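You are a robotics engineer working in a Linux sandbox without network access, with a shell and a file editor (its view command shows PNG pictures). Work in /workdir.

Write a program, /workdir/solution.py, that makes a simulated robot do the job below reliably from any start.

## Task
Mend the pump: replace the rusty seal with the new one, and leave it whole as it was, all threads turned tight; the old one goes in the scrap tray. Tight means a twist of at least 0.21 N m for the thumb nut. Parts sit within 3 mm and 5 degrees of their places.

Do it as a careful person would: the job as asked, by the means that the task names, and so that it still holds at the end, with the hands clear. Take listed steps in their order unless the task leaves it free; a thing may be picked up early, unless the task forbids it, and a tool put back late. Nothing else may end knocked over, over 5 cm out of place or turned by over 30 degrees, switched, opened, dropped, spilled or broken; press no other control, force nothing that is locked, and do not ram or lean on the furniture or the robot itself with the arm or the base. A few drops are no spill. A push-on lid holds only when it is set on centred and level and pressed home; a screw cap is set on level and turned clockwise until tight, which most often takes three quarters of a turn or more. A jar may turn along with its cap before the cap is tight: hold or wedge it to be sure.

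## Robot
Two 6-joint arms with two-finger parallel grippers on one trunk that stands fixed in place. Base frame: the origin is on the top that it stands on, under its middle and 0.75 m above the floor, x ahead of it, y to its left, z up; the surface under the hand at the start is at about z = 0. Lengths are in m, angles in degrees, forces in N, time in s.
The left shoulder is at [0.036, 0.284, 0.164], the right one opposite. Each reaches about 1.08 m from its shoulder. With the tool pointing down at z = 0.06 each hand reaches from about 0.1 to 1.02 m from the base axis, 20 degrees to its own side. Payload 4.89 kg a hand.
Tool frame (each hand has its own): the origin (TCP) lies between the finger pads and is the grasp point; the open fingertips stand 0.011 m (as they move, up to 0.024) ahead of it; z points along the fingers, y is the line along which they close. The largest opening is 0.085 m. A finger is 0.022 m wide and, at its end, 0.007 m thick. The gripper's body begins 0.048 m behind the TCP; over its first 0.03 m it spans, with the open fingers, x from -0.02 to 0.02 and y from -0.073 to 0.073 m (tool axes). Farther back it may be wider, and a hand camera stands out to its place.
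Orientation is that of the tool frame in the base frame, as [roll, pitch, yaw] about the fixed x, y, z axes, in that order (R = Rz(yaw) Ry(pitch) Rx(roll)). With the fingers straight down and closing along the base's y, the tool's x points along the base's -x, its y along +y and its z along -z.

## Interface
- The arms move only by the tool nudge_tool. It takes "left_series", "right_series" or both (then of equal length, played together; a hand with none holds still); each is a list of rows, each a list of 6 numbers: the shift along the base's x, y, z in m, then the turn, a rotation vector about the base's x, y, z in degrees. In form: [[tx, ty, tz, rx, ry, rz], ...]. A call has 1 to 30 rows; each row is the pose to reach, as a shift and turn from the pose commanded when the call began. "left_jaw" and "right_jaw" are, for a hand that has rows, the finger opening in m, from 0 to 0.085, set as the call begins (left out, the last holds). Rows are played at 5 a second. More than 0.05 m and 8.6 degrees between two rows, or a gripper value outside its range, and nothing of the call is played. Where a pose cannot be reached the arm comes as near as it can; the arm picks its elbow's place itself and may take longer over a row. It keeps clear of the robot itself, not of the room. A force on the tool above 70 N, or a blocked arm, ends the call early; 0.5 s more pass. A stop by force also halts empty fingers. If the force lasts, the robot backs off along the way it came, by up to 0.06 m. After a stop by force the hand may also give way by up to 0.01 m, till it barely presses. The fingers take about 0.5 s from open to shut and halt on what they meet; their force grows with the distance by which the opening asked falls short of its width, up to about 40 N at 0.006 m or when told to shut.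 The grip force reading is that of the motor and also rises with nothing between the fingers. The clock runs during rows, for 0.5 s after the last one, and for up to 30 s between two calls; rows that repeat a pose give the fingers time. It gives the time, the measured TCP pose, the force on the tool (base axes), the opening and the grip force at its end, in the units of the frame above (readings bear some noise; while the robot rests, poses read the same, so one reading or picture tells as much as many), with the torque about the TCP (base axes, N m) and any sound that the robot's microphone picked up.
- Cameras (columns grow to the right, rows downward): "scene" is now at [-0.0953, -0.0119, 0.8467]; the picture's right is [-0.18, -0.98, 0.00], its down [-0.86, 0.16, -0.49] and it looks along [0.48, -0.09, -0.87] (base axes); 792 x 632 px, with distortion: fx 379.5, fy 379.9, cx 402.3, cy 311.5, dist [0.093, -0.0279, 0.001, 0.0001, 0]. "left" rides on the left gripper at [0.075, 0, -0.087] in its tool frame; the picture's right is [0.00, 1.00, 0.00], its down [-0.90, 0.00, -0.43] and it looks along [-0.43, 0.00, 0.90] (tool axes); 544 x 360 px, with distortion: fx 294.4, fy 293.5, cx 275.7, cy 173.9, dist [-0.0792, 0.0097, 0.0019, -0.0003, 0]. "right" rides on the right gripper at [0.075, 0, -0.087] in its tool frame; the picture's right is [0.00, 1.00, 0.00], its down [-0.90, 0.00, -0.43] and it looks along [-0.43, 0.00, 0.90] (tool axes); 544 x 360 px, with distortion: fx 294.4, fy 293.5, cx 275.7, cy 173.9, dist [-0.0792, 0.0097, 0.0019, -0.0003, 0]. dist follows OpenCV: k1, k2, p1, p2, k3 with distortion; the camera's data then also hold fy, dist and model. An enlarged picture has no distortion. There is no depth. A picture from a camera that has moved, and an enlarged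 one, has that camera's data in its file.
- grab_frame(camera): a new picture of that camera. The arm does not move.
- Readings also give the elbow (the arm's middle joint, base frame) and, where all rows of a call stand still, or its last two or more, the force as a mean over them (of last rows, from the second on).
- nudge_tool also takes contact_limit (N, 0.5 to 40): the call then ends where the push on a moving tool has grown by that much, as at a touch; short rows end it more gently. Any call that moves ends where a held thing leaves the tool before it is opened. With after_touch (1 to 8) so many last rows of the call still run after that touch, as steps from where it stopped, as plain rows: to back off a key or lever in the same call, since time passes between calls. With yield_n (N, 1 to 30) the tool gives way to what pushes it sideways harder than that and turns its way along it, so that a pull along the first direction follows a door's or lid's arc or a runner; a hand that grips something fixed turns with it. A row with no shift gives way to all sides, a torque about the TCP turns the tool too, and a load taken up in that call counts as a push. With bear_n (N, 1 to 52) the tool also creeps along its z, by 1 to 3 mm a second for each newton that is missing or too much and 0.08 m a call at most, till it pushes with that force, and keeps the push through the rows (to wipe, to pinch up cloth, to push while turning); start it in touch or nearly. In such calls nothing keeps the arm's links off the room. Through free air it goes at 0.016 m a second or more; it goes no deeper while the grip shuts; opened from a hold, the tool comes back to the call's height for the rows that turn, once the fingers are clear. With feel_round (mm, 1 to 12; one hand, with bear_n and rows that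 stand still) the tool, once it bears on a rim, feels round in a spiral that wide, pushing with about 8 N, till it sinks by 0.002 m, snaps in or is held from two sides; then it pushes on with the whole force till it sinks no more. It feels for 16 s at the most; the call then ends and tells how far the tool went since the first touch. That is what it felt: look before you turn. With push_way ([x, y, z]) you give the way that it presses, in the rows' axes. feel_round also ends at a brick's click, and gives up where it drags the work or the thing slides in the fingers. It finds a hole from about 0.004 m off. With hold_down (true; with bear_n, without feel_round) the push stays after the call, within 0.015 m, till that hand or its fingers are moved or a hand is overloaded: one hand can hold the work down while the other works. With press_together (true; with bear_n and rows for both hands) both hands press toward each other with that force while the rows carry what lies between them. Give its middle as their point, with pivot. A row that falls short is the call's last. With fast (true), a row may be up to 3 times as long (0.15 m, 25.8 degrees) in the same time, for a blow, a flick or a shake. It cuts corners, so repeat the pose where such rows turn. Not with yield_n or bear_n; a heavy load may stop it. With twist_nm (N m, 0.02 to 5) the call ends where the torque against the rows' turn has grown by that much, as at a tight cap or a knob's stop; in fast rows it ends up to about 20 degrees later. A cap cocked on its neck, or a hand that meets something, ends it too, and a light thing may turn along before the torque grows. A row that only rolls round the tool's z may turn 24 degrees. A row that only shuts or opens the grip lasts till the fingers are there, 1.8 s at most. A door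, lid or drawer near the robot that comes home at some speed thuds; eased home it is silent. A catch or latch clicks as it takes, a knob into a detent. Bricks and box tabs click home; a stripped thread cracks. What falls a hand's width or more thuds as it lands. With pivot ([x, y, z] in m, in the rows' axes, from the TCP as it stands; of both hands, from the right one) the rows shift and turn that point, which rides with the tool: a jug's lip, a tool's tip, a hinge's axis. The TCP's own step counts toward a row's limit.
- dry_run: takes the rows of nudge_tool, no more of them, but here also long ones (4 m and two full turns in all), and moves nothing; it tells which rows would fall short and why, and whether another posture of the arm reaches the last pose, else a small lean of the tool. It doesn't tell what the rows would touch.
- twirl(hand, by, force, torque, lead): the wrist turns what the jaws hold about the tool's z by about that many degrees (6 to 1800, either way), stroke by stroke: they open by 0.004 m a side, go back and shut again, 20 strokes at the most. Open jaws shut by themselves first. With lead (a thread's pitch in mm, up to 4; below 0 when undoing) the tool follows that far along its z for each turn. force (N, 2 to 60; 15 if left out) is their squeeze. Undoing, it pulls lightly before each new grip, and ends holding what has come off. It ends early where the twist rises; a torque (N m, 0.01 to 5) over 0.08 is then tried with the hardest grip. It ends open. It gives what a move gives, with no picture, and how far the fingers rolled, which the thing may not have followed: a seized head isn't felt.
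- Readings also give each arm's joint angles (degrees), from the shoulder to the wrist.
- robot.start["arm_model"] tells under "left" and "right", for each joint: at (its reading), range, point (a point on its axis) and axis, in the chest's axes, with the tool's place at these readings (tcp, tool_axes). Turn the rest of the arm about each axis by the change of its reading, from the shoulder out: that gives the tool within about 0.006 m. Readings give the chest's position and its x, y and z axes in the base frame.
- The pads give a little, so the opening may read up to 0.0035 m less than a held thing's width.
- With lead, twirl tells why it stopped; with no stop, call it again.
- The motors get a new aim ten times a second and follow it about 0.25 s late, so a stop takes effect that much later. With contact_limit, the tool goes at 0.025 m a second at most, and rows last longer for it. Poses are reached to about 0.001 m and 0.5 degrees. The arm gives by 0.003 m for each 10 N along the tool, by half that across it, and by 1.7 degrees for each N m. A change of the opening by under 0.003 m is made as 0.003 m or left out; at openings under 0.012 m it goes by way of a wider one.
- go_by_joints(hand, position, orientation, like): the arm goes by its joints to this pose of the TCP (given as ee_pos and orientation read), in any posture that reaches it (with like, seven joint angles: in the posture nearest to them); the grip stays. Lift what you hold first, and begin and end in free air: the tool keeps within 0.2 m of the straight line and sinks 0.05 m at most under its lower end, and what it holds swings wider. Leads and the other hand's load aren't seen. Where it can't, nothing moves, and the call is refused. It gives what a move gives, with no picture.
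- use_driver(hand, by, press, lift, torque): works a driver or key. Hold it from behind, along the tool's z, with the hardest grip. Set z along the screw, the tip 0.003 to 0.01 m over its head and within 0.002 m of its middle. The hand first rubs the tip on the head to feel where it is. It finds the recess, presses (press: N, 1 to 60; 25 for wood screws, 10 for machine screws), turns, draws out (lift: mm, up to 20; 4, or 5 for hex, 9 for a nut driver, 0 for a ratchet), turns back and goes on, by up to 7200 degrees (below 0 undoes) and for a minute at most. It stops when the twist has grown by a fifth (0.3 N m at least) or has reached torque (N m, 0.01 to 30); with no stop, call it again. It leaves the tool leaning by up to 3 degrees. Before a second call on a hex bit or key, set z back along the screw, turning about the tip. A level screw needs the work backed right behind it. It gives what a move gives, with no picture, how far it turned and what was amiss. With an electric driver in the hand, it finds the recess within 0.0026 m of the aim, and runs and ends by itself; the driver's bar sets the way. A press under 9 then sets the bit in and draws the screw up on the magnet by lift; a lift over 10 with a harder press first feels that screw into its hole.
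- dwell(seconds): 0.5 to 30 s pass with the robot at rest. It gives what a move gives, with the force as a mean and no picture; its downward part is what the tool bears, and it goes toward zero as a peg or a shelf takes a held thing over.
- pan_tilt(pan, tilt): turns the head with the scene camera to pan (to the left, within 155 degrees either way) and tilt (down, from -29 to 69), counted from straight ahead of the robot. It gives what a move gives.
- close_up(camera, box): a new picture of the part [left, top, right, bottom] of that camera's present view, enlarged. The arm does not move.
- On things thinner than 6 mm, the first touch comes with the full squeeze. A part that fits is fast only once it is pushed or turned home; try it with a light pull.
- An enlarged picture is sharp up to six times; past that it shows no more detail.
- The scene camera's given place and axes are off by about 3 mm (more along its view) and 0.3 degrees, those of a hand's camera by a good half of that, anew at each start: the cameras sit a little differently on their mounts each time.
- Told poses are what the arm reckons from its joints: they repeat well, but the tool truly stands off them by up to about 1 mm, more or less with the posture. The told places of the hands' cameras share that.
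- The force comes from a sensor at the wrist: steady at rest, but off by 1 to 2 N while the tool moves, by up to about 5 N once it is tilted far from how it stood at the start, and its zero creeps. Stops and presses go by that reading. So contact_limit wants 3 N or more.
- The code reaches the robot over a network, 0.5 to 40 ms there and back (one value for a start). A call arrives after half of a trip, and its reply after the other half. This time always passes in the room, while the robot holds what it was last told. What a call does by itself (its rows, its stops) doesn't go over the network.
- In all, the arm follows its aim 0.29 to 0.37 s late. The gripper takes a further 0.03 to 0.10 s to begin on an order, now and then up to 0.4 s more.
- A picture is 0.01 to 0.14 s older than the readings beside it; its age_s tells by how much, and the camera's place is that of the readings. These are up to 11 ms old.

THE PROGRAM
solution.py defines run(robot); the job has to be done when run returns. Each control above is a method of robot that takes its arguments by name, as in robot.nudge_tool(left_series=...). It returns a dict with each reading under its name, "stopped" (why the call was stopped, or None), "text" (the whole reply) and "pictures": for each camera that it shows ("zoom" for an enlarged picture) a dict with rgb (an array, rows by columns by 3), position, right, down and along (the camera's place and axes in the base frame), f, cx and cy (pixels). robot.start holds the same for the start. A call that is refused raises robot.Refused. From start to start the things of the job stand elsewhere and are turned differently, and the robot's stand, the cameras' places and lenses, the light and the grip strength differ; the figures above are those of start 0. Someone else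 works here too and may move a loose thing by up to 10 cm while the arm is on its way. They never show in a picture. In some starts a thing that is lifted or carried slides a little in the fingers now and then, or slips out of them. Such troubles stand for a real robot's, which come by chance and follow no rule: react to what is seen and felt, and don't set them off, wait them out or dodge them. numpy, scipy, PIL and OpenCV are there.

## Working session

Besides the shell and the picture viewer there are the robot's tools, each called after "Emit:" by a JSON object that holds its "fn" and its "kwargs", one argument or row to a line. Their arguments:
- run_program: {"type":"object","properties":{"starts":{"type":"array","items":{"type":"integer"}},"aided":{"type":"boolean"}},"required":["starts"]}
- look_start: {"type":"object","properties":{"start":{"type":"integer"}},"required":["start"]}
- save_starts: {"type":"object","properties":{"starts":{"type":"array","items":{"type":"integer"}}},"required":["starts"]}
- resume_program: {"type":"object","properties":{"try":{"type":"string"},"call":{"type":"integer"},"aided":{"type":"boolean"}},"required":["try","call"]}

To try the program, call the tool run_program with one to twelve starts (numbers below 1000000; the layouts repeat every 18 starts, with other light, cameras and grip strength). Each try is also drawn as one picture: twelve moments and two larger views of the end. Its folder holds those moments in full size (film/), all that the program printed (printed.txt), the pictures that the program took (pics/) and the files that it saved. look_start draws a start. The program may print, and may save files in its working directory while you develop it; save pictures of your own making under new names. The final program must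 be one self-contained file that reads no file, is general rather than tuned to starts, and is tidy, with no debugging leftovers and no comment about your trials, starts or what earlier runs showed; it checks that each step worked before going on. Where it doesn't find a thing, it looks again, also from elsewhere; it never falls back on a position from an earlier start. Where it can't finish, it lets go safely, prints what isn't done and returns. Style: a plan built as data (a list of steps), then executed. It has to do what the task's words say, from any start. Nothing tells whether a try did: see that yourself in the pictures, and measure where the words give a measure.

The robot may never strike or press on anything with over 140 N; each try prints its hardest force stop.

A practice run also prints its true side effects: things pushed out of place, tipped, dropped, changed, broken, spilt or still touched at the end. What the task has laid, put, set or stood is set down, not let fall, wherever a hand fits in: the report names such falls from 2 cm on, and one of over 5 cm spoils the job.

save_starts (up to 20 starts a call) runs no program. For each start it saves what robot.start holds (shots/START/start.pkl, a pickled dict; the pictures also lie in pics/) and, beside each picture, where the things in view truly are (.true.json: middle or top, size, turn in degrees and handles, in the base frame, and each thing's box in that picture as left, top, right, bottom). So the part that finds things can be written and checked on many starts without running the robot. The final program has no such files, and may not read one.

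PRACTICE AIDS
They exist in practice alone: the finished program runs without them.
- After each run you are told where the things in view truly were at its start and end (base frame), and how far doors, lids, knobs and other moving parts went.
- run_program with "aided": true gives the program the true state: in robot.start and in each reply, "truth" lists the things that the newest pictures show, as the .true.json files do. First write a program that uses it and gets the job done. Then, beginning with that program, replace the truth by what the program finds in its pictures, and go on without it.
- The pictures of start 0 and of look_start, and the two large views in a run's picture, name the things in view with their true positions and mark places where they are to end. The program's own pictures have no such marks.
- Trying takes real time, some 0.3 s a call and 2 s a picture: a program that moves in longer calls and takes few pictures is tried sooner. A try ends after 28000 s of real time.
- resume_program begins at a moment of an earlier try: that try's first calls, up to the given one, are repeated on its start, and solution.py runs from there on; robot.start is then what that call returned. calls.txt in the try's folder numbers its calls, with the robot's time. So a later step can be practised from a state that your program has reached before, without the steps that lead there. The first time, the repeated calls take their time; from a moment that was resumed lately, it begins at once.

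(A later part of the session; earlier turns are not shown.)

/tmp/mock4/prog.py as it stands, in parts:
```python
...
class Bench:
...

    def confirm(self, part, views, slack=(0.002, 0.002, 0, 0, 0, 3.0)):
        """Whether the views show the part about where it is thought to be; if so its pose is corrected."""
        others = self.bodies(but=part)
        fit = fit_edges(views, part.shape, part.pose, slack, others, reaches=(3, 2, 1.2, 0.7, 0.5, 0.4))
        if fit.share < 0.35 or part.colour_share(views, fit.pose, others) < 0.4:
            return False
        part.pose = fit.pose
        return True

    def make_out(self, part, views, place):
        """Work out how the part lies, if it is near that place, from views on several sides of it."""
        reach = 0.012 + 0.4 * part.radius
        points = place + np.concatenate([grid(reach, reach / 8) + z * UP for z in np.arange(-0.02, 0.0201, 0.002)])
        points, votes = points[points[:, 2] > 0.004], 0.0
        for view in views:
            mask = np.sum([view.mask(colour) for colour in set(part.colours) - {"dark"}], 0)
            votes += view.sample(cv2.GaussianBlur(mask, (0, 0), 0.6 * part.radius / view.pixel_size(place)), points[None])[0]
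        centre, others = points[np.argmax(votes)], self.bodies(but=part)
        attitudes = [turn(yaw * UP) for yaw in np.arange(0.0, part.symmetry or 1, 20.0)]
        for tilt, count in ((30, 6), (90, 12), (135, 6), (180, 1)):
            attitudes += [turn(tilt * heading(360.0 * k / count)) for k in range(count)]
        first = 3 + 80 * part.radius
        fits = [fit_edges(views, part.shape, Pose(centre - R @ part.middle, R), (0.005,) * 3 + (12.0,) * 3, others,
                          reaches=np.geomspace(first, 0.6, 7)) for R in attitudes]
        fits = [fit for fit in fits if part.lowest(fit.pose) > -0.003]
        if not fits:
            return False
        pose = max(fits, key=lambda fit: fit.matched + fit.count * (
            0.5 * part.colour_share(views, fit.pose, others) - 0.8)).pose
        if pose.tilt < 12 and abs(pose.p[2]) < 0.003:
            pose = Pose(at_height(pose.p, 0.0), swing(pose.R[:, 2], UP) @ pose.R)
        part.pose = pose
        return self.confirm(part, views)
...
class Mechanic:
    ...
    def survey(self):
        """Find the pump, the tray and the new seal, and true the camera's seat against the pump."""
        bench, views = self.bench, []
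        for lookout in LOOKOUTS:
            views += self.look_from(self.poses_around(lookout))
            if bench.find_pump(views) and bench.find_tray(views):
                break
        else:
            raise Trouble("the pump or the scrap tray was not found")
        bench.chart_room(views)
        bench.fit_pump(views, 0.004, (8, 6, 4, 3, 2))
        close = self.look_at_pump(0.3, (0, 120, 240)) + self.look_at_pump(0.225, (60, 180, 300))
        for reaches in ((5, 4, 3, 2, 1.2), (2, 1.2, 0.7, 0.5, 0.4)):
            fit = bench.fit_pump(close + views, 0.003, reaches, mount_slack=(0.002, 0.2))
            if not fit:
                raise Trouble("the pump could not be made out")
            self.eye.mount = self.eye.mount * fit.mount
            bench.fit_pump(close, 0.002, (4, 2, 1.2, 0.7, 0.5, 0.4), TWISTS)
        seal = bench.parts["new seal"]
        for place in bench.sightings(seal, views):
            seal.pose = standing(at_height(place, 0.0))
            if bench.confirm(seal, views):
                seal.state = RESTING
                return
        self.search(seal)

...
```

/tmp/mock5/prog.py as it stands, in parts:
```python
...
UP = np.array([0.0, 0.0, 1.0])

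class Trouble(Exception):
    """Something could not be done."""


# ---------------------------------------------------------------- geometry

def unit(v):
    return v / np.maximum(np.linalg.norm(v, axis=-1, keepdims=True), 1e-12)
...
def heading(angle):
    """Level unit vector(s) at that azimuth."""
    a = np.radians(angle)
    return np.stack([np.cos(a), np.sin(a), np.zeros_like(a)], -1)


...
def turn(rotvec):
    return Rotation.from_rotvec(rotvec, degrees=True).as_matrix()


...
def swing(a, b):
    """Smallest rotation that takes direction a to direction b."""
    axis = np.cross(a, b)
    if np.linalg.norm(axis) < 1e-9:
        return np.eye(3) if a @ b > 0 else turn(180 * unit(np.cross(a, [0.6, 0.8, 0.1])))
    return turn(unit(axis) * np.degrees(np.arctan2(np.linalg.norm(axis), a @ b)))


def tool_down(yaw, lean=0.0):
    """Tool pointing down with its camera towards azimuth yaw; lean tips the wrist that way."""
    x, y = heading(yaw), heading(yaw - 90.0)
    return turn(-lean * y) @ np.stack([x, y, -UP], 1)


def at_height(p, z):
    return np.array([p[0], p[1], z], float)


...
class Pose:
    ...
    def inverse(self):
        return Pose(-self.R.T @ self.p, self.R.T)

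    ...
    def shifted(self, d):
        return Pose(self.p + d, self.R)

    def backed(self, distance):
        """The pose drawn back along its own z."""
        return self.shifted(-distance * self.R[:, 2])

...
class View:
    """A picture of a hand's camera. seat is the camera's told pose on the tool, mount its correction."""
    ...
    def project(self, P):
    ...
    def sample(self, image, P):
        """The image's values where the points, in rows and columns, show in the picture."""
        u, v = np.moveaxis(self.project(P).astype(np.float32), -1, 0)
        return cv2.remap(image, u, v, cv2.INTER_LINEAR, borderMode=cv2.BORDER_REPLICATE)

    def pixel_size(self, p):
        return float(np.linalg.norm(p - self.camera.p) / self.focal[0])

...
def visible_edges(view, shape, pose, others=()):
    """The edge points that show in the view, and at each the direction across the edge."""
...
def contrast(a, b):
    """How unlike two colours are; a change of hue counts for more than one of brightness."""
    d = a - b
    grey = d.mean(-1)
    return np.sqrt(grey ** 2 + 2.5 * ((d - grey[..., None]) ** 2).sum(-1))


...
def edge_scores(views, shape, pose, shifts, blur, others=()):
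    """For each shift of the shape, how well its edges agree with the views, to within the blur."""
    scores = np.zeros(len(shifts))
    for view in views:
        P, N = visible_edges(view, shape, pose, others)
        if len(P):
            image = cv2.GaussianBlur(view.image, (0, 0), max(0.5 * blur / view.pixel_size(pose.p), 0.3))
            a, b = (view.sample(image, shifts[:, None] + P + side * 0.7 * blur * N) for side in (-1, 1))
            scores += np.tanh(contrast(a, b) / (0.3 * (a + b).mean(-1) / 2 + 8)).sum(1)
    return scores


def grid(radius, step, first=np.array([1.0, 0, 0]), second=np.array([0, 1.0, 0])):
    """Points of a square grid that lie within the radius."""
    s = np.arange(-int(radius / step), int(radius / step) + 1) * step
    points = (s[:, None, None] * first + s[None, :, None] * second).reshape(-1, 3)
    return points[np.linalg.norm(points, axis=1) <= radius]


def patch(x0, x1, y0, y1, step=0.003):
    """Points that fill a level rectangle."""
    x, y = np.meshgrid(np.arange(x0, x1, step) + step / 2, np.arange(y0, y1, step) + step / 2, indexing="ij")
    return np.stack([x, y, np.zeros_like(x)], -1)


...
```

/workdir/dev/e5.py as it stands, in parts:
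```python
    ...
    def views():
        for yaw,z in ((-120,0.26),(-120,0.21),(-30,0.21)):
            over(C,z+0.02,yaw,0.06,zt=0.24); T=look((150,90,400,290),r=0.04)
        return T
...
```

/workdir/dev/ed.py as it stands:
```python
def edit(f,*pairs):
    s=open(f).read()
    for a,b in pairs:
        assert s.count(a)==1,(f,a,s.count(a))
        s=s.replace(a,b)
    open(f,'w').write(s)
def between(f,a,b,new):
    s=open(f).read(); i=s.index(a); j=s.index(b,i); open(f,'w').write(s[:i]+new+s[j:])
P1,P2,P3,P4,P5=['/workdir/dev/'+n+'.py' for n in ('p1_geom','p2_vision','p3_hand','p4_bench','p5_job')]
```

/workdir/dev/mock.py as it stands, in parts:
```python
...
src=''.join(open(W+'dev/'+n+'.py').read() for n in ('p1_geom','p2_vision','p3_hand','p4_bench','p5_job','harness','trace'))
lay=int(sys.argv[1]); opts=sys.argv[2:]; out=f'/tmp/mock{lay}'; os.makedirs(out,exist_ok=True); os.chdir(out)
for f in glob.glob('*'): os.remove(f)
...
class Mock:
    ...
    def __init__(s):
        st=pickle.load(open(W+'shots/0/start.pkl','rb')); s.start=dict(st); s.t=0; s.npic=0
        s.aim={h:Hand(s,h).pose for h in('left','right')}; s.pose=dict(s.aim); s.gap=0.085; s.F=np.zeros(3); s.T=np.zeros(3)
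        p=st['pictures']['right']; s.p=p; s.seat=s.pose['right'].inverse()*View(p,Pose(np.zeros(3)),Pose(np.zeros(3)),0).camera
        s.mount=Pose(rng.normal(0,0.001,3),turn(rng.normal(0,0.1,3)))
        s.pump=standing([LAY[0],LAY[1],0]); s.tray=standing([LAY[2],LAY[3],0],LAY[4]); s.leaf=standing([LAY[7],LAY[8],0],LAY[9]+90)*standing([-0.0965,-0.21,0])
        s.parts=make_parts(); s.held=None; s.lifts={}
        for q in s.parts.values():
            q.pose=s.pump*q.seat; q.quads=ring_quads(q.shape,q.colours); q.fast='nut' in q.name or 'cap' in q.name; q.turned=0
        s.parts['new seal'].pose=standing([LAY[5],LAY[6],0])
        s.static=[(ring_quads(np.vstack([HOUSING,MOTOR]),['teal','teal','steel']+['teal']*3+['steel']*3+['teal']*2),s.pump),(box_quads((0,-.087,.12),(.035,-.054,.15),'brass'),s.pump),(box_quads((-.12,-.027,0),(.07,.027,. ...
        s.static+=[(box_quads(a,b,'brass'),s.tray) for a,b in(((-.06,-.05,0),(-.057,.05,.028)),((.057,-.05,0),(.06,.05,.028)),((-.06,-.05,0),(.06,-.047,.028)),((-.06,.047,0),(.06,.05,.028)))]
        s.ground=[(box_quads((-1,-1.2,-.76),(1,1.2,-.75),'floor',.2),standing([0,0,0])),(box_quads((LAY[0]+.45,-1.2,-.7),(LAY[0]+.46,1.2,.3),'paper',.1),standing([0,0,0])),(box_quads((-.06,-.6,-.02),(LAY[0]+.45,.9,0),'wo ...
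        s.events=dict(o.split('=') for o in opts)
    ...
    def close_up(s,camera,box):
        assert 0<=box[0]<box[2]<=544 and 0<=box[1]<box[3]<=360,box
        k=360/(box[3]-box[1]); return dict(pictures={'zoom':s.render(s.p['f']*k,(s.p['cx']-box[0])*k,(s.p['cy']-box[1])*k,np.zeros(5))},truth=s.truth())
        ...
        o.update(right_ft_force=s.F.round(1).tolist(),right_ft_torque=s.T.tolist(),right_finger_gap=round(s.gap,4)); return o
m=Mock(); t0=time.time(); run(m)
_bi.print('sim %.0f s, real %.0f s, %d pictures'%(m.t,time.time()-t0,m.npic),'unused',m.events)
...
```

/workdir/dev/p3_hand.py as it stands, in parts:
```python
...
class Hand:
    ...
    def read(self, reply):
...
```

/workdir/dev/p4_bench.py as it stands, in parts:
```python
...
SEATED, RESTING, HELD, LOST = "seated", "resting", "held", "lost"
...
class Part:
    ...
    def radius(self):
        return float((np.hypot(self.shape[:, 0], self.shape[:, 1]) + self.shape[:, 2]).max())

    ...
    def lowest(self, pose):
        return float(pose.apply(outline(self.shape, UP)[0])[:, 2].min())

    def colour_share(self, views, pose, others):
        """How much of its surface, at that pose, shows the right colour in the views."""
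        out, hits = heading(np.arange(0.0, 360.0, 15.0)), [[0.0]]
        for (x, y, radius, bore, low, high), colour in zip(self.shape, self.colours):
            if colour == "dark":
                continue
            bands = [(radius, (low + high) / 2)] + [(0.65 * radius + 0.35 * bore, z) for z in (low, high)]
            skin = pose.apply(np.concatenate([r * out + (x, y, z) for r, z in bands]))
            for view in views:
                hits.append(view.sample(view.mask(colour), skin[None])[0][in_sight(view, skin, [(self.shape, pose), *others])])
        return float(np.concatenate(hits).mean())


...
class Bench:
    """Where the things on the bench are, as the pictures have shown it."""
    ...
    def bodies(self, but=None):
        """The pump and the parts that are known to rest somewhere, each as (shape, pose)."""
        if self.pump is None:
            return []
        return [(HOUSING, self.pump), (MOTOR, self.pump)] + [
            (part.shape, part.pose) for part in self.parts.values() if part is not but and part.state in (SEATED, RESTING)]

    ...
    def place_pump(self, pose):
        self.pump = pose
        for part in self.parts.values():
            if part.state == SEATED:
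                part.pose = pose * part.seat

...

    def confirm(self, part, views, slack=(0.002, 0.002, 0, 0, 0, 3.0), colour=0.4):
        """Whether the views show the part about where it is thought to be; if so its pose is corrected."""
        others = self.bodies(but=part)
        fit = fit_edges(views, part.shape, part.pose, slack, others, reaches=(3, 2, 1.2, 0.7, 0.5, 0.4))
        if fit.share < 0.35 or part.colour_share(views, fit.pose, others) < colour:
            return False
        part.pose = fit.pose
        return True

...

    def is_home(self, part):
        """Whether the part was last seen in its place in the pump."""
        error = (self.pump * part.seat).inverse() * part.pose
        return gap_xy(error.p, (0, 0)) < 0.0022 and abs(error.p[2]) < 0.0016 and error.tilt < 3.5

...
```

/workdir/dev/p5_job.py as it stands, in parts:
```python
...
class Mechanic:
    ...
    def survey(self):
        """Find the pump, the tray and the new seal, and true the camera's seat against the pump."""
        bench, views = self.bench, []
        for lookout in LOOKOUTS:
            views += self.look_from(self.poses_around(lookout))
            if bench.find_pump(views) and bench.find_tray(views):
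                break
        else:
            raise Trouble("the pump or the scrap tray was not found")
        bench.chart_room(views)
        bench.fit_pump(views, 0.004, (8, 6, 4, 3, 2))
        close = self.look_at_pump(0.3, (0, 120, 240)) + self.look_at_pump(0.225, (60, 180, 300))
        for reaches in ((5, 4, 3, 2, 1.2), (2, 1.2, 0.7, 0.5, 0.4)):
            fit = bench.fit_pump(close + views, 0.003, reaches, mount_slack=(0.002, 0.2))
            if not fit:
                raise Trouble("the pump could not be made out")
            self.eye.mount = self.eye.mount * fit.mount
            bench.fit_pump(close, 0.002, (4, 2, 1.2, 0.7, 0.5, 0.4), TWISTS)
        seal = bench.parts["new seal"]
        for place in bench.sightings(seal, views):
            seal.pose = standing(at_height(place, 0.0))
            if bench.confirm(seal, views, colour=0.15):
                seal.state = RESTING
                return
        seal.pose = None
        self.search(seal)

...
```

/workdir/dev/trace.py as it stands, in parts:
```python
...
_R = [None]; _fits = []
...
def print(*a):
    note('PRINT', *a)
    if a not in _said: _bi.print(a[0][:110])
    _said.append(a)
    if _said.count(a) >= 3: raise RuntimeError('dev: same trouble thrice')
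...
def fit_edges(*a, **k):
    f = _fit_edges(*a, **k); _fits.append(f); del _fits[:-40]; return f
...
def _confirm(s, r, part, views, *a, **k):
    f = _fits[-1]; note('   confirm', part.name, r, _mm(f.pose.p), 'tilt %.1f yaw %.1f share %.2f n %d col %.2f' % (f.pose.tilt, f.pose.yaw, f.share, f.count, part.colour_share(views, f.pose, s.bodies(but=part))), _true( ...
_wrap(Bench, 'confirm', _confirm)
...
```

```bash
cd /workdir; grep -n -v "^  #" /tmp/mock4/log.txt | tail -40 | cut -c1-200; grep -h "grip " runs/012_start*/log.txt | cut -c1-150 | sort -k2,3 | awk '{print}' | head -120 | cut -c9-112
```

```text
552:   confirm new seal False [44.5, -14.6, 10.3] tilt 178.8 yaw 0.0 share 0.12 n 523 col 0.73 TRUE [0.2991, -0.25, 0.0129] tilt 90 yaw 89
553:   chose [-142.6, -39.4, 113.4] yaw -155 lean 20 dry 174
554:PRINT fit the new seal: there is no clear way for the arm
555:STEP fit the new seal
571:   sightings new seal [[299.5, -251.5, 10.0], [59.5, -20.5, 10.0], [-81.5, -20.5, 10.0]]
572:   chose [261.9, -251.5, 113.4] yaw 180 lean 20 dry 184
577:   chose [318.3, -284.1, 113.4] yaw -60 lean 20 dry 187
580:   chose [318.3, -218.9, 113.4] yaw 60 lean 20 dry 190
584:   confirm new seal False [300.4, -250.0, 15.7] tilt 81.6 yaw -0.4 share 0.29 n 450 col 0.55 TRUE [0.2991, -0.25, 0.0129] tilt 90 yaw 89
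585:   chose [88.0, -20.5, 116.3] yaw 180 lean 15 dry 193
590:   chose [78.3, -53.1, 113.4] yaw -60 lean 20 dry 196
595:   chose [107.1, 12.8, 169.7] yaw 35 lean 20 dry 199
599:   confirm new seal False [42.2, -20.3, 11.2] tilt 179.1 yaw -0.1 share 0.14 n 520 col 0.70 TRUE [0.2991, -0.25, 0.0129] tilt 90 yaw 89
600:   chose [-115.6, -36.4, 113.4] yaw -155 lean 20 dry 202
601:PRINT fit the new seal: there is no clear way for the arm
602:STEP fit the new seal
618:   sightings new seal [[299.5, -251.5, 10.0], [59.5, -20.5, 10.0], [-78.5, -23.5, 10.0]]
619:   chose [261.9, -251.5, 113.4] yaw 180 lean 20 dry 212
624:   chose [318.3, -284.1, 113.4] yaw -60 lean 20 dry 215
627:   chose [318.3, -218.9, 113.4] yaw 60 lean 20 dry 218
631:   confirm new seal False [301.4, -247.4, 15.9] tilt 89.5 yaw -71.7 share 0.23 n 435 col 0.59 TRUE [0.2991, -0.25, 0.0129] tilt 90 yaw 89
632:   chose [88.0, -20.5, 116.3] yaw 180 lean 15 dry 221
637:   chose [78.3, -53.1, 113.4] yaw -60 lean 20 dry 224
642:   chose [107.1, 12.8, 169.7] yaw 35 lean 20 dry 227
646:   confirm new seal False [42.5, -20.8, 11.7] tilt 177.7 yaw -0.0 share 0.12 n 520 col 0.68 TRUE [0.2991, -0.25, 0.0129] tilt 90 yaw 89
647:   chose [-136.6, -23.5, 169.7] yaw 180 lean 20 dry 230
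648:PRINT fit the new seal: there is no clear way for the arm
649:STEP fit the new seal
663:   sightings new seal [[299.5, -251.5, 10.0], [59.5, -20.5, 10.0], [-84.5, -20.5, 10.0]]
664:   chose [261.9, -251.5, 113.4] yaw 180 lean 20 dry 240
668:   chose [318.3, -284.1, 113.4] yaw -60 lean 20 dry 243
671:   chose [318.3, -218.9, 113.4] yaw 60 lean 20 dry 246
675:   confirm new seal False [301.4, -247.3, 15.9] tilt 88.8 yaw -71.6 share 0.22 n 435 col 0.58 TRUE [0.2991, -0.25, 0.0129] tilt 90 yaw 89
676:   chose [88.0, -20.5, 116.3] yaw 180 lean 15 dry 249
681:   chose [78.3, -53.1, 113.4] yaw -60 lean 20 dry 252
686:   chose [107.1, 12.8, 169.7] yaw 35 lean 20 dry 255
690:   confirm new seal False [42.5, -20.6, 11.5] tilt 179.2 yaw 0.0 share 0.12 n 525 col 0.71 TRUE [0.2991, -0.25, 0.0129] tilt 90 yaw 89
691:   chose [-118.6, -36.4, 113.4] yaw -155 lean 20 dry 258
692:PRINT fit the new seal: there is no clear way for the arm
696:PRINT Not done: fit the new seal; fit the impeller; press on the shaft cap; fit the diffuser; fit the cover; screw nut 1 tight; screw nut 2 tight; screw nut 3 tight; draw the hand clear.
cover [-0.0, -0.4, 52.3] tilt 179.8 steady 0.78 slid 0.78 n 634 slid at [-0.0, -0.4, 52.3] world [250.3,
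cover [-0.2, 0.0, 54.4] tilt 179.5 steady 0.48 slid 0.75 n 632 slid at [-0.2, 0.0, 54.4] world [194.4, 9
cover [-0.2, 0.1, 52.1] tilt 179.9 steady 0.74 slid 0.75 n 629 slid at [-0.3, 0.1, 52.3] world [490.3, -
cover [0.0, -0.3, 52.4] tilt 179.9 steady 0.81 slid 0.81 n 629 slid at [0.0, -0.3, 52.4] world [194.4, -
cover [0.1, -0.2, 52.2] tilt 179.8 steady 0.78 slid 0.78 n 630 slid at [0.1, -0.2, 52.2] world [194.7, 1
cover [0.1, -0.4, 52.2] tilt 179.7 steady 0.78 slid 0.78 n 632 slid at [0.2, -0.4, 52.1] world [145.2, 9
cover [0.2, -0.1, 52.4] tilt 179.7 steady 0.77 slid 0.77 n 631 slid at [0.1, -0.1, 52.5] world [473.9, -
cover [0.4, -0.1, 51.9] tilt 179.7 steady 0.80 slid 0.80 n 632 slid at [0.4, -0.1, 51.9] world [144.5, 5
cover [0.4, -0.3, 52.6] tilt 179.7 steady 0.76 slid 0.76 n 630 slid at [0.4, -0.3, 52.6] world [490.3, -
cover [0.7, -0.2, 52.1] tilt 179.8 steady 0.80 slid 0.80 n 632 slid at [0.6, -0.2, 52.2] world [195.5, 1
cover [0.8, -0.2, 52.4] tilt 179.9 steady 0.78 slid 0.78 n 631 slid at [0.7, -0.2, 52.5] world [490.2, -
diffuser [-0.1, -0.1, 32.7] tilt 179.8 steady 0.71 slid 0.71 n 311 slid at [-0.2, -0.1, 32.8] world [338
diffuser [-0.4, 0.1, 32.1] tilt 179.8 steady 0.72 slid 0.72 n 310 slid at [-0.3, 0.1, 32.0] world [298.0
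diffuser [0.1, 0.0, 32.4] tilt 179.9 steady 0.72 slid 0.72 n 311 slid at [0.2, 0.0, 32.2] world [194.6, 
diffuser [0.2, -0.1, 32.1] tilt 179.9 steady 0.73 slid 0.71 n 311 slid at [0.2, -0.2, 32.0] world [194.0
diffuser [0.2, -0.2, 31.7] tilt 179.8 steady 0.72 slid 0.71 n 311 slid at [0.3, -0.2, 31.7] world [465.9
diffuser [0.2, -0.2, 32.1] tilt 180.0 steady 0.75 slid 0.75 n 310 slid at [0.2, -0.2, 32.0] world [145.1
diffuser [0.2, 0.0, 31.8] tilt 179.9 steady 0.72 slid 0.74 n 311 slid at [0.3, 0.0, 31.6] world [362.0, 
diffuser [0.3, -0.2, 31.8] tilt 179.9 steady 0.70 slid 0.70 n 311 slid at [0.3, -0.2, 31.8] world [281.8
diffuser [0.4, -0.2, 32.5] tilt 179.9 steady 0.68 slid 0.71 n 310 slid at [0.5, -0.2, 32.4] world [458.1
diffuser [0.5, -0.2, 32.2] tilt 179.9 steady 0.74 slid 0.74 n 309 slid at [0.7, -0.2, 31.9] world [145.4
diffuser [0.5, -0.2, 32.6] tilt 179.9 steady 0.76 slid 0.73 n 313 slid at [0.6, -0.2, 32.5] world [195.3
impeller [-0.1, -0.2, 34.3] tilt 179.6 steady 0.75 slid 0.79 n 226 slid at [0.1, -0.2, 33.7] world [144.
impeller [-0.9, -0.2, 33.7] tilt 179.8 steady 0.75 slid 0.76 n 223 slid at [-0.6, -0.2, 33.2] world [194
impeller [0.1, -0.1, 34.2] tilt 179.3 steady 0.80 slid 0.84 n 226 slid at [0.2, -0.2, 34.0] world [195.2
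impeller [0.1, 0.1, 34.1] tilt 179.1 steady 0.79 slid 0.82 n 226 slid at [0.3, 0.1, 33.9] world [338.1, 
impeller [0.4, -0.1, 34.2] tilt 179.8 steady 0.81 slid 0.84 n 226 slid at [0.6, -0.1, 33.8] world [474.0
impeller [0.4, 0.1, 34.3] tilt 179.6 steady 0.83 slid 0.85 n 226 slid at [0.6, 0.1, 33.9] world [505.2, 
impeller [0.5, 0.1, 34.2] tilt 179.2 steady 0.74 slid 0.76 n 226 slid at [0.5, 0.0, 34.5] world [194.0, 
impeller [0.6, -0.1, 34.4] tilt 179.4 steady 0.76 slid 0.79 n 226 slid at [0.8, -0.1, 34.1] world [338.0
impeller [0.6, -0.2, 34.5] tilt 179.8 steady 0.82 slid 0.83 n 226 slid at [0.8, -0.3, 34.0] world [401.5
impeller [0.7, -0.2, 34.3] tilt 179.5 steady 0.82 slid 0.84 n 226 slid at [0.8, -0.2, 34.1] world [337.4
impeller [1.0, -0.3, 34.3] tilt 179.6 steady 0.75 slid 0.79 n 226 slid at [1.3, -0.3, 33.5] world [145.6
new seal [-0.0, -0.1, 26.9] tilt 179.8 steady 0.73 slid 0.63 n 152 slid at [-2.8, -0.0, 32.0] world [194
new seal [-0.1, 0.1, 27.3] tilt 179.9 steady 0.72 slid 0.54 n 127 slid at [-2.9, 0.2, 32.3] world [194.2
new seal [-0.3, -0.1, 28.5] tilt 170.0 steady 0.62 slid 0.68 n 149 slid at [-1.0, 0.0, 29.6] world [306.
new seal [-0.3, -0.2, 27.2] tilt 179.8 steady 0.76 slid 0.72 n 152 slid at [-1.1, -0.2, 28.5] world [145
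new seal [0.6, -0.2, 26.5] tilt 180.0 steady 0.75 slid 0.65 n 126 slid at [-2.3, -0.2, 31.5] world [144.
new seal [0.9, -0.1, 27.0] tilt 179.9 steady 0.77 slid 0.74 n 155 slid at [-0.4, -0.0, 28.9] world [195.
nut 1 [-0.1, -0.2, 28.3] tilt 179.4 steady 0.76 slid 0.87 n 82 slid at [-0.1, -0.2, 28.3] world [369.7, 
nut 1 [-0.2, 0.1, 27.1] tilt 179.6 steady 0.92 slid 0.92 n 80 slid at [-0.2, 0.1, 27.2] world [257.6, 10
nut 1 [-0.2, 0.1, 27.1] tilt 179.6 steady 0.92 slid 0.92 n 80 slid at [-0.3, 0.1, 27.3] world [257.4, 10
nut 1 [-0.2, 0.1, 27.1] tilt 179.6 steady 0.92 slid 0.93 n 80 slid at [-0.3, 0.1, 27.3] world [257.4, 10
nut 1 [-0.2, 0.1, 27.1] tilt 179.6 steady 0.93 slid 0.94 n 81 slid at [-0.3, 0.1, 27.3] world [257.4, 10
nut 1 [-0.2, 0.2, 27.1] tilt 179.7 steady 0.92 slid 0.92 n 83 slid at [-0.2, 0.2, 27.2] world [257.6, 10
nut 1 [-0.4, -0.1, 27.4] tilt 180.0 steady 0.92 slid 0.95 n 81 slid at [-0.3, -0.1, 27.5] world [257.0, 
nut 1 [0.0, -0.1, 27.0] tilt 179.9 steady 0.86 slid 0.90 n 81 slid at [-0.4, -0.1, 27.8] world [369.9, -
nut 1 [0.0, -0.2, 27.3] tilt 179.9 steady 0.93 slid 0.94 n 80 slid at [0.4, -0.2, 27.0] world [207.8, 98
nut 1 [0.1, -0.2, 27.1] tilt 179.9 steady 0.87 slid 0.88 n 80 slid at [-0.7, -0.2, 28.4] world [369.7, -
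nut 1 [0.1, 0.0, 27.0] tilt 179.9 steady 0.83 slid 0.88 n 80 slid at [-1.1, -0.0, 28.8] world [369.6, -9
nut 1 [0.2, -0.2, 26.7] tilt 179.8 steady 0.88 slid 0.93 n 86 slid at [-0.2, -0.2, 27.4] world [207.0, 4
nut 1 [0.3, -0.2, 27.2] tilt 179.8 steady 0.89 slid 0.92 n 83 slid at [0.2, -0.2, 27.6] world [258.1, 10
nut 1 [0.4, 0.0, 27.1] tilt 180.0 steady 0.82 slid 0.90 n 78 slid at [-0.2, 0.1, 28.1] world [370.1, -98
nut 1 [0.5, -0.1, 27.2] tilt 180.0 steady 0.83 slid 0.88 n 79 slid at [0.1, -0.2, 28.3] world [368.7, -9
nut 2 [-0.3, -0.0, 26.9] tilt 180.0 steady 0.82 slid 0.86 n 100 slid at [-1.5, -0.0, 28.2] world [321.7,
nut 2 [-1.2, -0.1, 29.4] tilt 178.7 steady 0.74 slid 0.88 n 100 slid at [-1.2, -0.1, 29.4] world [323.0,
nut 2 [0.1, -0.1, 27.0] tilt 180.0 steady 0.84 slid 0.85 n 100 slid at [-0.6, -0.2, 28.0] world [321.6, 
nut 2 [0.2, -0.0, 26.9] tilt 179.6 steady 0.86 slid 0.86 n 100 slid at [-0.5, -0.0, 27.7] world [163.7, 
nut 2 [0.2, -0.0, 27.0] tilt 179.7 steady 0.85 slid 0.84 n 100 slid at [-0.5, -0.0, 27.7] world [164.4, 
nut 2 [0.2, -0.0, 27.0] tilt 179.7 steady 0.85 slid 0.86 n 100 slid at [-0.5, -0.0, 27.7] world [164.3, 
nut 2 [0.2, -0.0, 27.1] tilt 179.9 steady 0.83 slid 0.87 n 100 slid at [-0.6, 0.0, 28.1] world [345.9, -
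nut 2 [0.2, -0.2, 26.8] tilt 179.7 steady 0.86 slid 0.86 n 100 slid at [-0.5, -0.1, 27.7] world [115.2, 
nut 2 [0.2, -0.2, 27.0] tilt 179.8 steady 0.84 slid 0.79 n 100 slid at [-0.4, -0.2, 27.8] world [115.0, 
nut 2 [0.2, -0.2, 27.1] tilt 180.0 steady 0.83 slid 0.85 n 100 slid at [-0.4, -0.2, 28.2] world [321.5, 
nut 2 [0.2, 0.0, 26.9] tilt 179.6 steady 0.85 slid 0.86 n 100 slid at [-0.5, -0.0, 27.8] world [164.1, 1
nut 2 [0.2, 0.0, 26.9] tilt 179.6 steady 0.86 slid 0.86 n 100 slid at [-0.6, 0.0, 27.9] world [163.9, 15
nut 2 [0.2, 0.1, 26.9] tilt 179.6 steady 0.85 slid 0.83 n 100 slid at [-0.7, 0.1, 28.0] world [164.2, 15
nut 2 [0.3, -0.1, 26.8] tilt 179.9 steady 0.89 slid 0.88 n 100 slid at [-0.5, -0.1, 27.7] world [164.2, 
nut 2 [0.3, -0.2, 26.8] tilt 180.0 steady 0.85 slid 0.87 n 100 slid at [-0.1, -0.2, 27.3] world [164.4, 
nut 2 [0.5, -0.2, 27.1] tilt 179.9 steady 0.83 slid 0.86 n 100 slid at [0.3, -0.2, 27.8] world [345.5, -
nut 3 [-0.1, -0.1, 27.0] tilt 180.0 steady 0.85 slid 0.87 n 79 slid at [-0.7, -0.2, 27.7] world [393.3, 
nut 3 [-0.3, 0.0, 26.9] tilt 180.0 steady 0.82 slid 0.87 n 81 slid at [-1.1, 0.0, 27.8] world [393.7, -1
nut 3 [-0.5, -0.2, 26.7] tilt 179.9 steady 0.92 slid 0.92 n 100 slid at [-0.6, -0.2, 26.9] world [163.4,
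nut 3 [0.0, -0.2, 26.8] tilt 179.8 steady 0.92 slid 0.92 n 99 slid at [-0.0, -0.2, 27.0] world [114.5, 4
nut 3 [0.0, 0.0, 27.0] tilt 179.9 steady 0.88 slid 0.89 n 78 slid at [-0.3, 0.1, 27.3] world [418.1, -14
nut 3 [0.1, -0.2, 27.0] tilt 180.0 steady 0.84 slid 0.84 n 100 slid at [-0.8, -0.2, 28.4] world [418.1, 
nut 3 [0.1, 0.1, 26.7] tilt 179.6 steady 0.95 slid 0.95 n 79 slid at [0.0, 0.1, 26.8] world [163.7, 47.3
nut 3 [0.2, -0.2, 26.5] tilt 179.9 steady 0.89 slid 0.92 n 85 slid at [-0.2, -0.2, 27.0] world [114.0, -
nut 3 [0.2, -0.2, 27.4] tilt 179.9 steady 0.92 slid 0.92 n 82 slid at [-0.0, -0.2, 27.8] world [163.9, 4
nut 3 [0.3, -0.1, 27.1] tilt 179.9 steady 0.78 slid 0.86 n 100 slid at [-0.2, -0.1, 28.2] world [393.8, 
nut 3 [0.3, -0.1, 27.1] tilt 180.0 steady 0.87 slid 0.87 n 75 slid at [-0.5, -0.2, 28.2] world [393.8, -
rusty seal [-0.4, -0.1, 26.8] tilt 179.8 steady 0.80 slid 0.81 n 152 slid at [-0.5, -0.2, 27.0] world [9
rusty seal [0.4, -0.3, 26.9] tilt 179.6 steady 0.73 slid 0.77 n 154 slid at [1.2, -0.2, 26.0] world [156
rusty seal [0.6, -0.0, 26.6] tilt 179.7 steady 0.75 slid 0.75 n 154 slid at [1.1, -0.1, 25.9] world [169
rusty seal [0.6, -0.2, 26.9] tilt 179.9 steady 0.80 slid 0.83 n 154 slid at [0.1, -0.3, 27.6] world [6.8
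rusty seal [0.9, -0.1, 26.6] tilt 179.5 steady 0.79 slid 0.79 n 154 slid at [1.5, -0.1, 25.8] world [218
shaft cap [-0.4, -0.2, 27.2] tilt 179.8 steady 0.78 slid 0.85 n 69 slid at [-1.6, -0.2, 28.6] world [145
shaft cap [-0.9, -0.2, 28.7] tilt 178.9 steady 0.80 slid 0.89 n 69 slid at [-0.9, -0.2, 28.7] world [196
shaft cap [-1.1, -0.2, 29.5] tilt 178.4 steady 0.65 slid 0.75 n 69 slid at [-1.1, -0.2, 29.5] world [372
shaft cap [-1.4, -0.1, 29.6] tilt 178.6 steady 0.67 slid 0.76 n 69 slid at [-1.4, -0.1, 29.6] world [316
shaft cap [-1.4, 0.1, 27.6] tilt 178.6 steady 0.74 slid 0.82 n 69 slid at [-1.4, 0.1, 27.6] world [306.8
shaft cap [-1.4, 0.1, 28.7] tilt 178.8 steady 0.72 slid 0.82 n 69 slid at [-1.4, 0.1, 28.7] world [196.8
shaft cap [-1.6, -0.2, 29.3] tilt 178.7 steady 0.74 slid 0.84 n 59 slid at [-1.6, -0.2, 29.3] world [197
shaft cap [-1.6, -0.2, 29.3] tilt 178.9 steady 0.80 slid 0.89 n 69 slid at [-1.6, -0.2, 29.3] world [372
shaft cap [-1.7, -0.2, 29.3] tilt 178.6 steady 0.82 slid 0.91 n 69 slid at [-1.7, -0.2, 29.3] world [146
shaft cap [-2.6, -0.3, 29.3] tilt 178.5 steady 0.74 slid 0.92 n 66 slid at [-2.6, -0.3, 29.3] world [372
shaft cap [0.9, 0.1, 26.7] tilt 179.9 steady 0.82 slid 0.89 n 69 slid at [-0.9, 0.0, 29.0] world [394.5,
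```

```bash
cd /workdir; cp -r dev /tmp/dev_012; cat > /tmp/e1.py <<'EOF'
exec(open('/workdir/dev/ed.py').read())
edit(P1,('''class Trouble(Exception):
    """Something could not be done."""
''','''class Trouble(Exception):
    """Something could not be done."""


class NoWay(Trouble):
    """The arm cannot get to where it should; it has not moved."""
'''))
between(P4,'    def confirm(self','    def is_home','''    def confirm(self, part, views, slack=(0.002, 0.002, 0, 0, 0, 3.0)):
        """Whether the views show the part about where it is thought to be; if so its pose is corrected."""
        others = self.bodies(but=part)
        fit = fit_edges(views, part.shape, part.pose, slack, others, reaches=(3, 2, 1.2, 0.7, 0.5, 0.4))
        if fit.share < 0.35 or part.colour_share(views, fit.pose, others) < max(0.9 - fit.share, 0.1):
            return False
        part.pose = fit.pose
        return True

    def make_out(self, part, views, place):
        """Work out how the part lies, if it is near that place, from views on several sides of it."""
        others, blur = self.bodies(but=part), 0.0006 + 0.1 * part.radius
        centre, shifts = part.colour_centre(views, place), ball(3.1 * blur, blur)
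        starts = []
        for R in attitudes(part.symmetry):
            pose = Pose(centre - R @ part.middle, R)
            if part.lowest(pose) > -3 * blur:
                scores = edge_scores(views, part.shape, pose, shifts, blur, others)
                starts.append((scores.max(), pose.shifted(shifts[scores.argmax()])))
        fits = [fit_edges(views, part.shape, pose, (0.003,) * 3 + (10.0,) * 3, others, reaches=np.geomspace(1500 * blur, 0.5, 8))
                for _, pose in sorted(starts, key=lambda start: -start[0])[:25]]
        fits = [fit for fit in fits if part.lowest(fit.pose) > -0.003]
        if not fits:
            return False
        pose = max(fits, key=lambda fit: fit.matched + fit.count * (
            0.5 * part.colour_share(views, fit.pose, others) - 0.8)).pose
        if pose.tilt < 12 and abs(pose.p[2]) < 0.003:
            pose = Pose(at_height(pose.p, 0.0), swing(pose.R[:, 2], UP) @ pose.R)
        part.pose = pose
        return self.confirm(part, views)

''')
edit(P4,('''    def colour_share(self''','''    def colour_centre(self, views, place):
        """The point near that place at which the views agree best on its colours."""
        points = place + ball(0.02 + 0.4 * self.radius, 0.001 + 0.03 * self.radius)
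        points, votes = points[points[:, 2] > 0.004], 0.0
        for view in views:
            mask = np.sum([view.mask(colour) for colour in set(self.colours) - {"dark"}], 0)
            votes += view.sample(cv2.GaussianBlur(mask, (0, 0), 0.6 * self.radius / view.pixel_size(place)), points[None])[0]
        return points[votes >= 0.9 * votes.max()].mean(0)

    def colour_share(self'''))
edit(P2,('''def patch(x0''','''def ball(radius, step):
    """Points of a cubic grid that lie within the radius."""
    points = np.concatenate([grid(radius, step) + k * step * UP for k in range(-int(radius / step), int(radius / step) + 1)])
    return points[np.linalg.norm(points, axis=1) <= radius]


def attitudes(symmetry):
    """Orientations, spread evenly, of a thing that looks the same after that turn about its z."""
    for tilt in np.arange(0.0, 181.0, 18.0):
        for way in np.linspace(0, 360, max(round(20 * np.sin(np.radians(tilt))), 1), endpoint=False):
            for yaw in np.arange(0.0, symmetry or 1, 30.0):
                yield turn(tilt * heading(way)) @ turn(yaw * UP)


def patch(x0'''),
('''    scores = np.zeros(len(shifts))
    for view in views:
        P, N = visible_edges(view, shape, pose, others)
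        if len(P):
            image = cv2.GaussianBlur(view.image, (0, 0), max(0.5 * blur / view.pixel_size(pose.p), 0.3))
            a, b = (view.sample(image, shifts[:, None] + P + side * 0.7 * blur * N) for side in (-1, 1))
            scores += np.tanh(contrast(a, b) / (0.3 * (a + b).mean(-1) / 2 + 8)).sum(1)
    return scores
''','''    scores, count = np.zeros(len(shifts)), 0
    for view in views:
        P, N = (values[::1 + int(blur / 0.0022)] for values in visible_edges(view, shape, pose, others))
        if len(P):
            image = cv2.GaussianBlur(view.image, (0, 0), max(0.5 * blur / view.pixel_size(pose.p), 0.3))
            a, b = (view.sample(image, shifts[:, None] + P + side * 0.7 * blur * N) for side in (-1, 1))
            scores += np.tanh(contrast(a, b) / (0.3 * (a + b).mean(-1) / 2 + 8)).sum(1)
            count += len(P)
    return scores / max(count, 30)
'''))
edit(P5,('bench.confirm(seal, views, colour=0.15)','bench.confirm(seal, views)'))
EOF
python /tmp/e1.py
grep -h -m1 "confirm new seal" runs/01[12]*/log.txt | cut -c1-130
cat > dev/t8.py <<'EOF'
# make_out on toy renderings: t8.py part n
import sys
args=sys.argv[1:]; sys.argv=['x','4']
src=open('/workdir/dev/mock.py').read(); exec(src[:src.index('m=Mock()')].replace("out=f'/tmp/mock{lay}'","out='/tmp/mo_'+args[0].replace(' ','')"))
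m=Mock(); m.mount=Pose(np.zeros(3)); _R[0]=type('X',(),{'truth':[]}); b=Bench(); b.place_pump(m.pump); name=args[0]; q=m.parts[name]; part=b.parts[name]; part.state=LOST
order=['cover','diffuser','shaft cap','impeller','rusty seal']
rng=np.random.default_rng(1)
for k in range(int(args[1])):
    tilt=rng.choice([0,90,180,rng.uniform(0,180),rng.uniform(0,30)]); R=turn(tilt*heading(rng.uniform(0,360)))@turn(rng.uniform(0,360)*UP)
    q.pose=Pose(np.array([0.36,-0.2,0]),R); q.pose=q.pose.shifted(-q.lowest(q.pose)*UP)
    place=at_height(q.centre+rng.normal(0,0.003,3),0.01); views=[]
    for side in(180,300,60):
        m.pose['right']=Pose(place,tool_down(side,20)).backed(0.11); told=m.pose['right']*m.seat
        v=View(dict(m.p,rgb=np.zeros((360,544,3)),position=told.p,right=told.R[:,0],down=told.R[:,1],along=told.R[:,2]),m.seat,m.mount,0.085)
        size=np.array([544,360])*np.clip(2*(part.radius+0.03)/v.pixel_size(place)/360,0.3,0.95); c=np.clip(v.project(place)-size/2,0,np.array([544,360])-size)
        views.append(View(m.close_up('right',np.r_[c,c+size].astype(int).tolist())['pictures']['zoom'],m.seat,m.mount,0.085))
    t=time.time(); ok=b.make_out(part,views,place); e=q.pose.inverse()*part.pose
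    _bi.print(name,'tilt %3.0f'%tilt,ok,'err %.1f mm %.1f deg'%(1000*np.linalg.norm(e.p),e.tilt),'share %.2f'%_fits[-1].share,'%.0fs'%(time.time()-t),'' if ok and np.linalg.norm(e.p)<.002 and e.tilt<5 else 'BAD')
EOF
(python dev/t8.py "new seal" 10; python dev/t8.py "nut 1" 8; python dev/t8.py "cover" 3) > /tmp/a.txt 2>&1 & (python dev/t8.py "shaft cap" 8;  python dev/t8.py impeller 6; python dev/t8.py diffuser 6) >/tmp/b.txt 2>&1; wait; cat /tmp/a.txt /tmp/b.txt
```

```text
   confirm new seal False [95.3, -119.9, 0.0] tilt 0.0 yaw 0.0 share 0.82 n 490 col 0.35 TRUE [0.097, -0.118, 0.006] tilt 0 yaw -1
   confirm new seal True [385.7, 11.0, 0.0] tilt 0.0 yaw -0.0 share 0.88 n 487 col 0.48 TRUE [0.385, 0.012, 0.006] tilt 0 yaw 63.0
   confirm new seal True [-2.7, -194.4, 0.0] tilt 0.0 yaw 0.0 share 0.74 n 486 col 0.48 TRUE [-0.002, -0.194, 0.006] tilt 0 yaw -1
   confirm new seal False [70.9, 94.2, 0.0] tilt 0.0 yaw 0.0 share 0.79 n 289 col 0.33 TRUE [0.072, 0.093, 0.006] tilt 0 yaw 169.0
   confirm new seal True [258.8, -127.1, 0.0] tilt 0.0 yaw 0.0 share 0.91 n 637 col 0.41 TRUE [0.258, -0.127, 0.006] tilt 0 yaw 11
   confirm new seal True [86.9, 172.2, 0.0] tilt 0.0 yaw -0.0 share 0.83 n 231 col 0.40 TRUE [0.088, 0.171, 0.006] tilt 0 yaw -123
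   confirm new seal False [343.7, 208.6, 0.0] tilt 0.0 yaw -0.0 share 0.82 n 322 col 0.38 TRUE [0.344, 0.208, 0.006] tilt 0 yaw 10
   confirm new seal True [74.0, 146.9, 0.0] tilt 0.0 yaw 0.0 share 0.81 n 340 col 0.44 TRUE [0.075, 0.145, 0.006] tilt 0 yaw 147.0
   confirm new seal False [217.4, -6.6, 0.0] tilt 0.0 yaw -0.0 share 0.91 n 612 col 0.37 TRUE [0.216, -0.006, 0.006] tilt 0 yaw 14
   confirm new seal True [257.1, -96.5, 0.0] tilt 0.0 yaw 0.0 share 0.92 n 629 col 0.43 TRUE [0.258, -0.096, 0.006] tilt 0 yaw 155
   confirm new seal True [30.8, -204.9, 0.0] tilt 0.0 yaw 0.0 share 0.80 n 484 col 0.46 TRUE [0.031, -0.206, 0.006] tilt 0 yaw -1.
   confirm new seal False [62.6, -64.4, 0.0] tilt 0.0 yaw 0.0 share 0.82 n 488 col 0.20 TRUE [0.064, -0.064, 0.006] tilt 0 yaw 81.
   confirm new seal True [95.0, -119.9, 0.0] tilt 0.0 yaw 0.0 share 0.84 n 490 col 0.40 TRUE [0.097, -0.118, 0.006] tilt 0 yaw -12
   confirm new seal True [385.8, 11.3, 0.0] tilt 0.0 yaw -0.0 share 0.88 n 487 col 0.64 TRUE [0.385, 0.012, 0.006] tilt 0 yaw 63.0
   confirm new seal True [-3.0, -194.6, 0.0] tilt 0.0 yaw -0.0 share 0.74 n 486 col 0.53 TRUE [-0.002, -0.194, 0.006] tilt 0 yaw -
   confirm new seal True [87.0, 172.0, 0.0] tilt 0.0 yaw -0.0 share 0.84 n 231 col 0.44 TRUE [0.088, 0.171, 0.006] tilt 0 yaw -123
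   confirm new seal True [344.5, 208.4, 0.0] tilt 0.0 yaw -0.0 share 0.82 n 323 col 0.56 TRUE [0.344, 0.208, 0.006] tilt 0 yaw 106
   confirm new seal True [30.7, -204.9, 0.0] tilt 0.0 yaw 0.0 share 0.83 n 484 col 0.49 TRUE [0.031, -0.206, 0.006] tilt 0 yaw -1.
new seal tilt   0 True err 0.0 mm 0.0 deg share 0.90 4s 
new seal tilt   0 True err 0.0 mm 0.0 deg share 0.90 4s 
new seal tilt   0 True err 0.0 mm 0.0 deg share 0.90 4s 
new seal tilt 111 True err 0.0 mm 0.1 deg share 0.89 5s 
new seal tilt 143 True err 0.0 mm 0.2 deg share 0.81 4s 
new seal tilt 180 True err 0.1 mm 0.1 deg share 0.90 1s 
new seal tilt   0 True err 0.0 mm 0.0 deg share 0.90 4s 
new seal tilt 180 True err 0.1 mm 0.1 deg share 0.91 1s 
new seal tilt   0 True err 0.0 mm 0.0 deg share 0.90 4s 
new seal tilt  19 True err 0.0 mm 0.1 deg share 0.90 5s 
nut 1 tilt   0 True err 0.0 mm 0.0 deg share 0.97 4s 
nut 1 tilt   0 True err 0.0 mm 0.0 deg share 0.97 4s 
nut 1 tilt   0 True err 0.0 mm 0.0 deg share 0.97 4s 
nut 1 tilt 111 True err 0.0 mm 0.1 deg share 0.87 4s 
nut 1 tilt 143 True err 0.0 mm 0.2 deg share 0.73 4s 
nut 1 tilt 180 True err 0.0 mm 0.1 deg share 0.88 2s 
nut 1 tilt   0 True err 0.0 mm 0.0 deg share 0.97 4s 
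nut 1 tilt 180 True err 0.0 mm 0.1 deg share 0.88 2s 
cover tilt   0 True err 0.0 mm 0.0 deg share 0.87 7s 
cover tilt   0 True err 0.0 mm 0.0 deg share 0.86 8s 
cover tilt   0 True err 0.0 mm 0.0 deg share 0.85 8s 
shaft cap tilt   0 True err 0.0 mm 0.0 deg share 0.96 4s 
shaft cap tilt   0 True err 0.0 mm 0.0 deg share 0.96 4s 
shaft cap tilt   0 True err 0.0 mm 0.0 deg share 0.97 3s 
shaft cap tilt 111 True err 0.0 mm 0.0 deg share 0.93 4s 
shaft cap tilt 143 True err 0.0 mm 0.0 deg share 0.82 4s 
shaft cap tilt 180 True err 0.0 mm 0.1 deg share 0.94 4s 
shaft cap tilt   0 True err 0.0 mm 0.0 deg share 0.97 3s 
shaft cap tilt 180 True err 0.0 mm 0.1 deg share 0.93 4s 
impeller tilt   0 True err 0.0 mm 0.0 deg share 0.86 3s 
impeller tilt   0 True err 0.0 mm 0.0 deg share 0.86 3s 
impeller tilt   0 True err 0.0 mm 0.0 deg share 0.86 2s 
impeller tilt 111 True err 0.0 mm 0.0 deg share 0.93 5s 
impeller tilt 143 True err 0.0 mm 0.1 deg share 0.83 4s 
impeller tilt 180 True err 0.1 mm 0.0 deg share 0.96 3s 
diffuser tilt   0 True err 0.0 mm 0.0 deg share 0.86 2s 
diffuser tilt   0 True err 0.0 mm 0.0 deg share 0.86 2s 
diffuser tilt   0 True err 0.0 mm 0.0 deg share 0.86 2s 
diffuser tilt 111 True err 0.0 mm 0.0 deg share 0.93 5s 
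diffuser tilt 143 True err 0.0 mm 0.1 deg share 0.81 4s 
diffuser tilt 180 True err 0.0 mm 0.0 deg share 0.97 3s 
```

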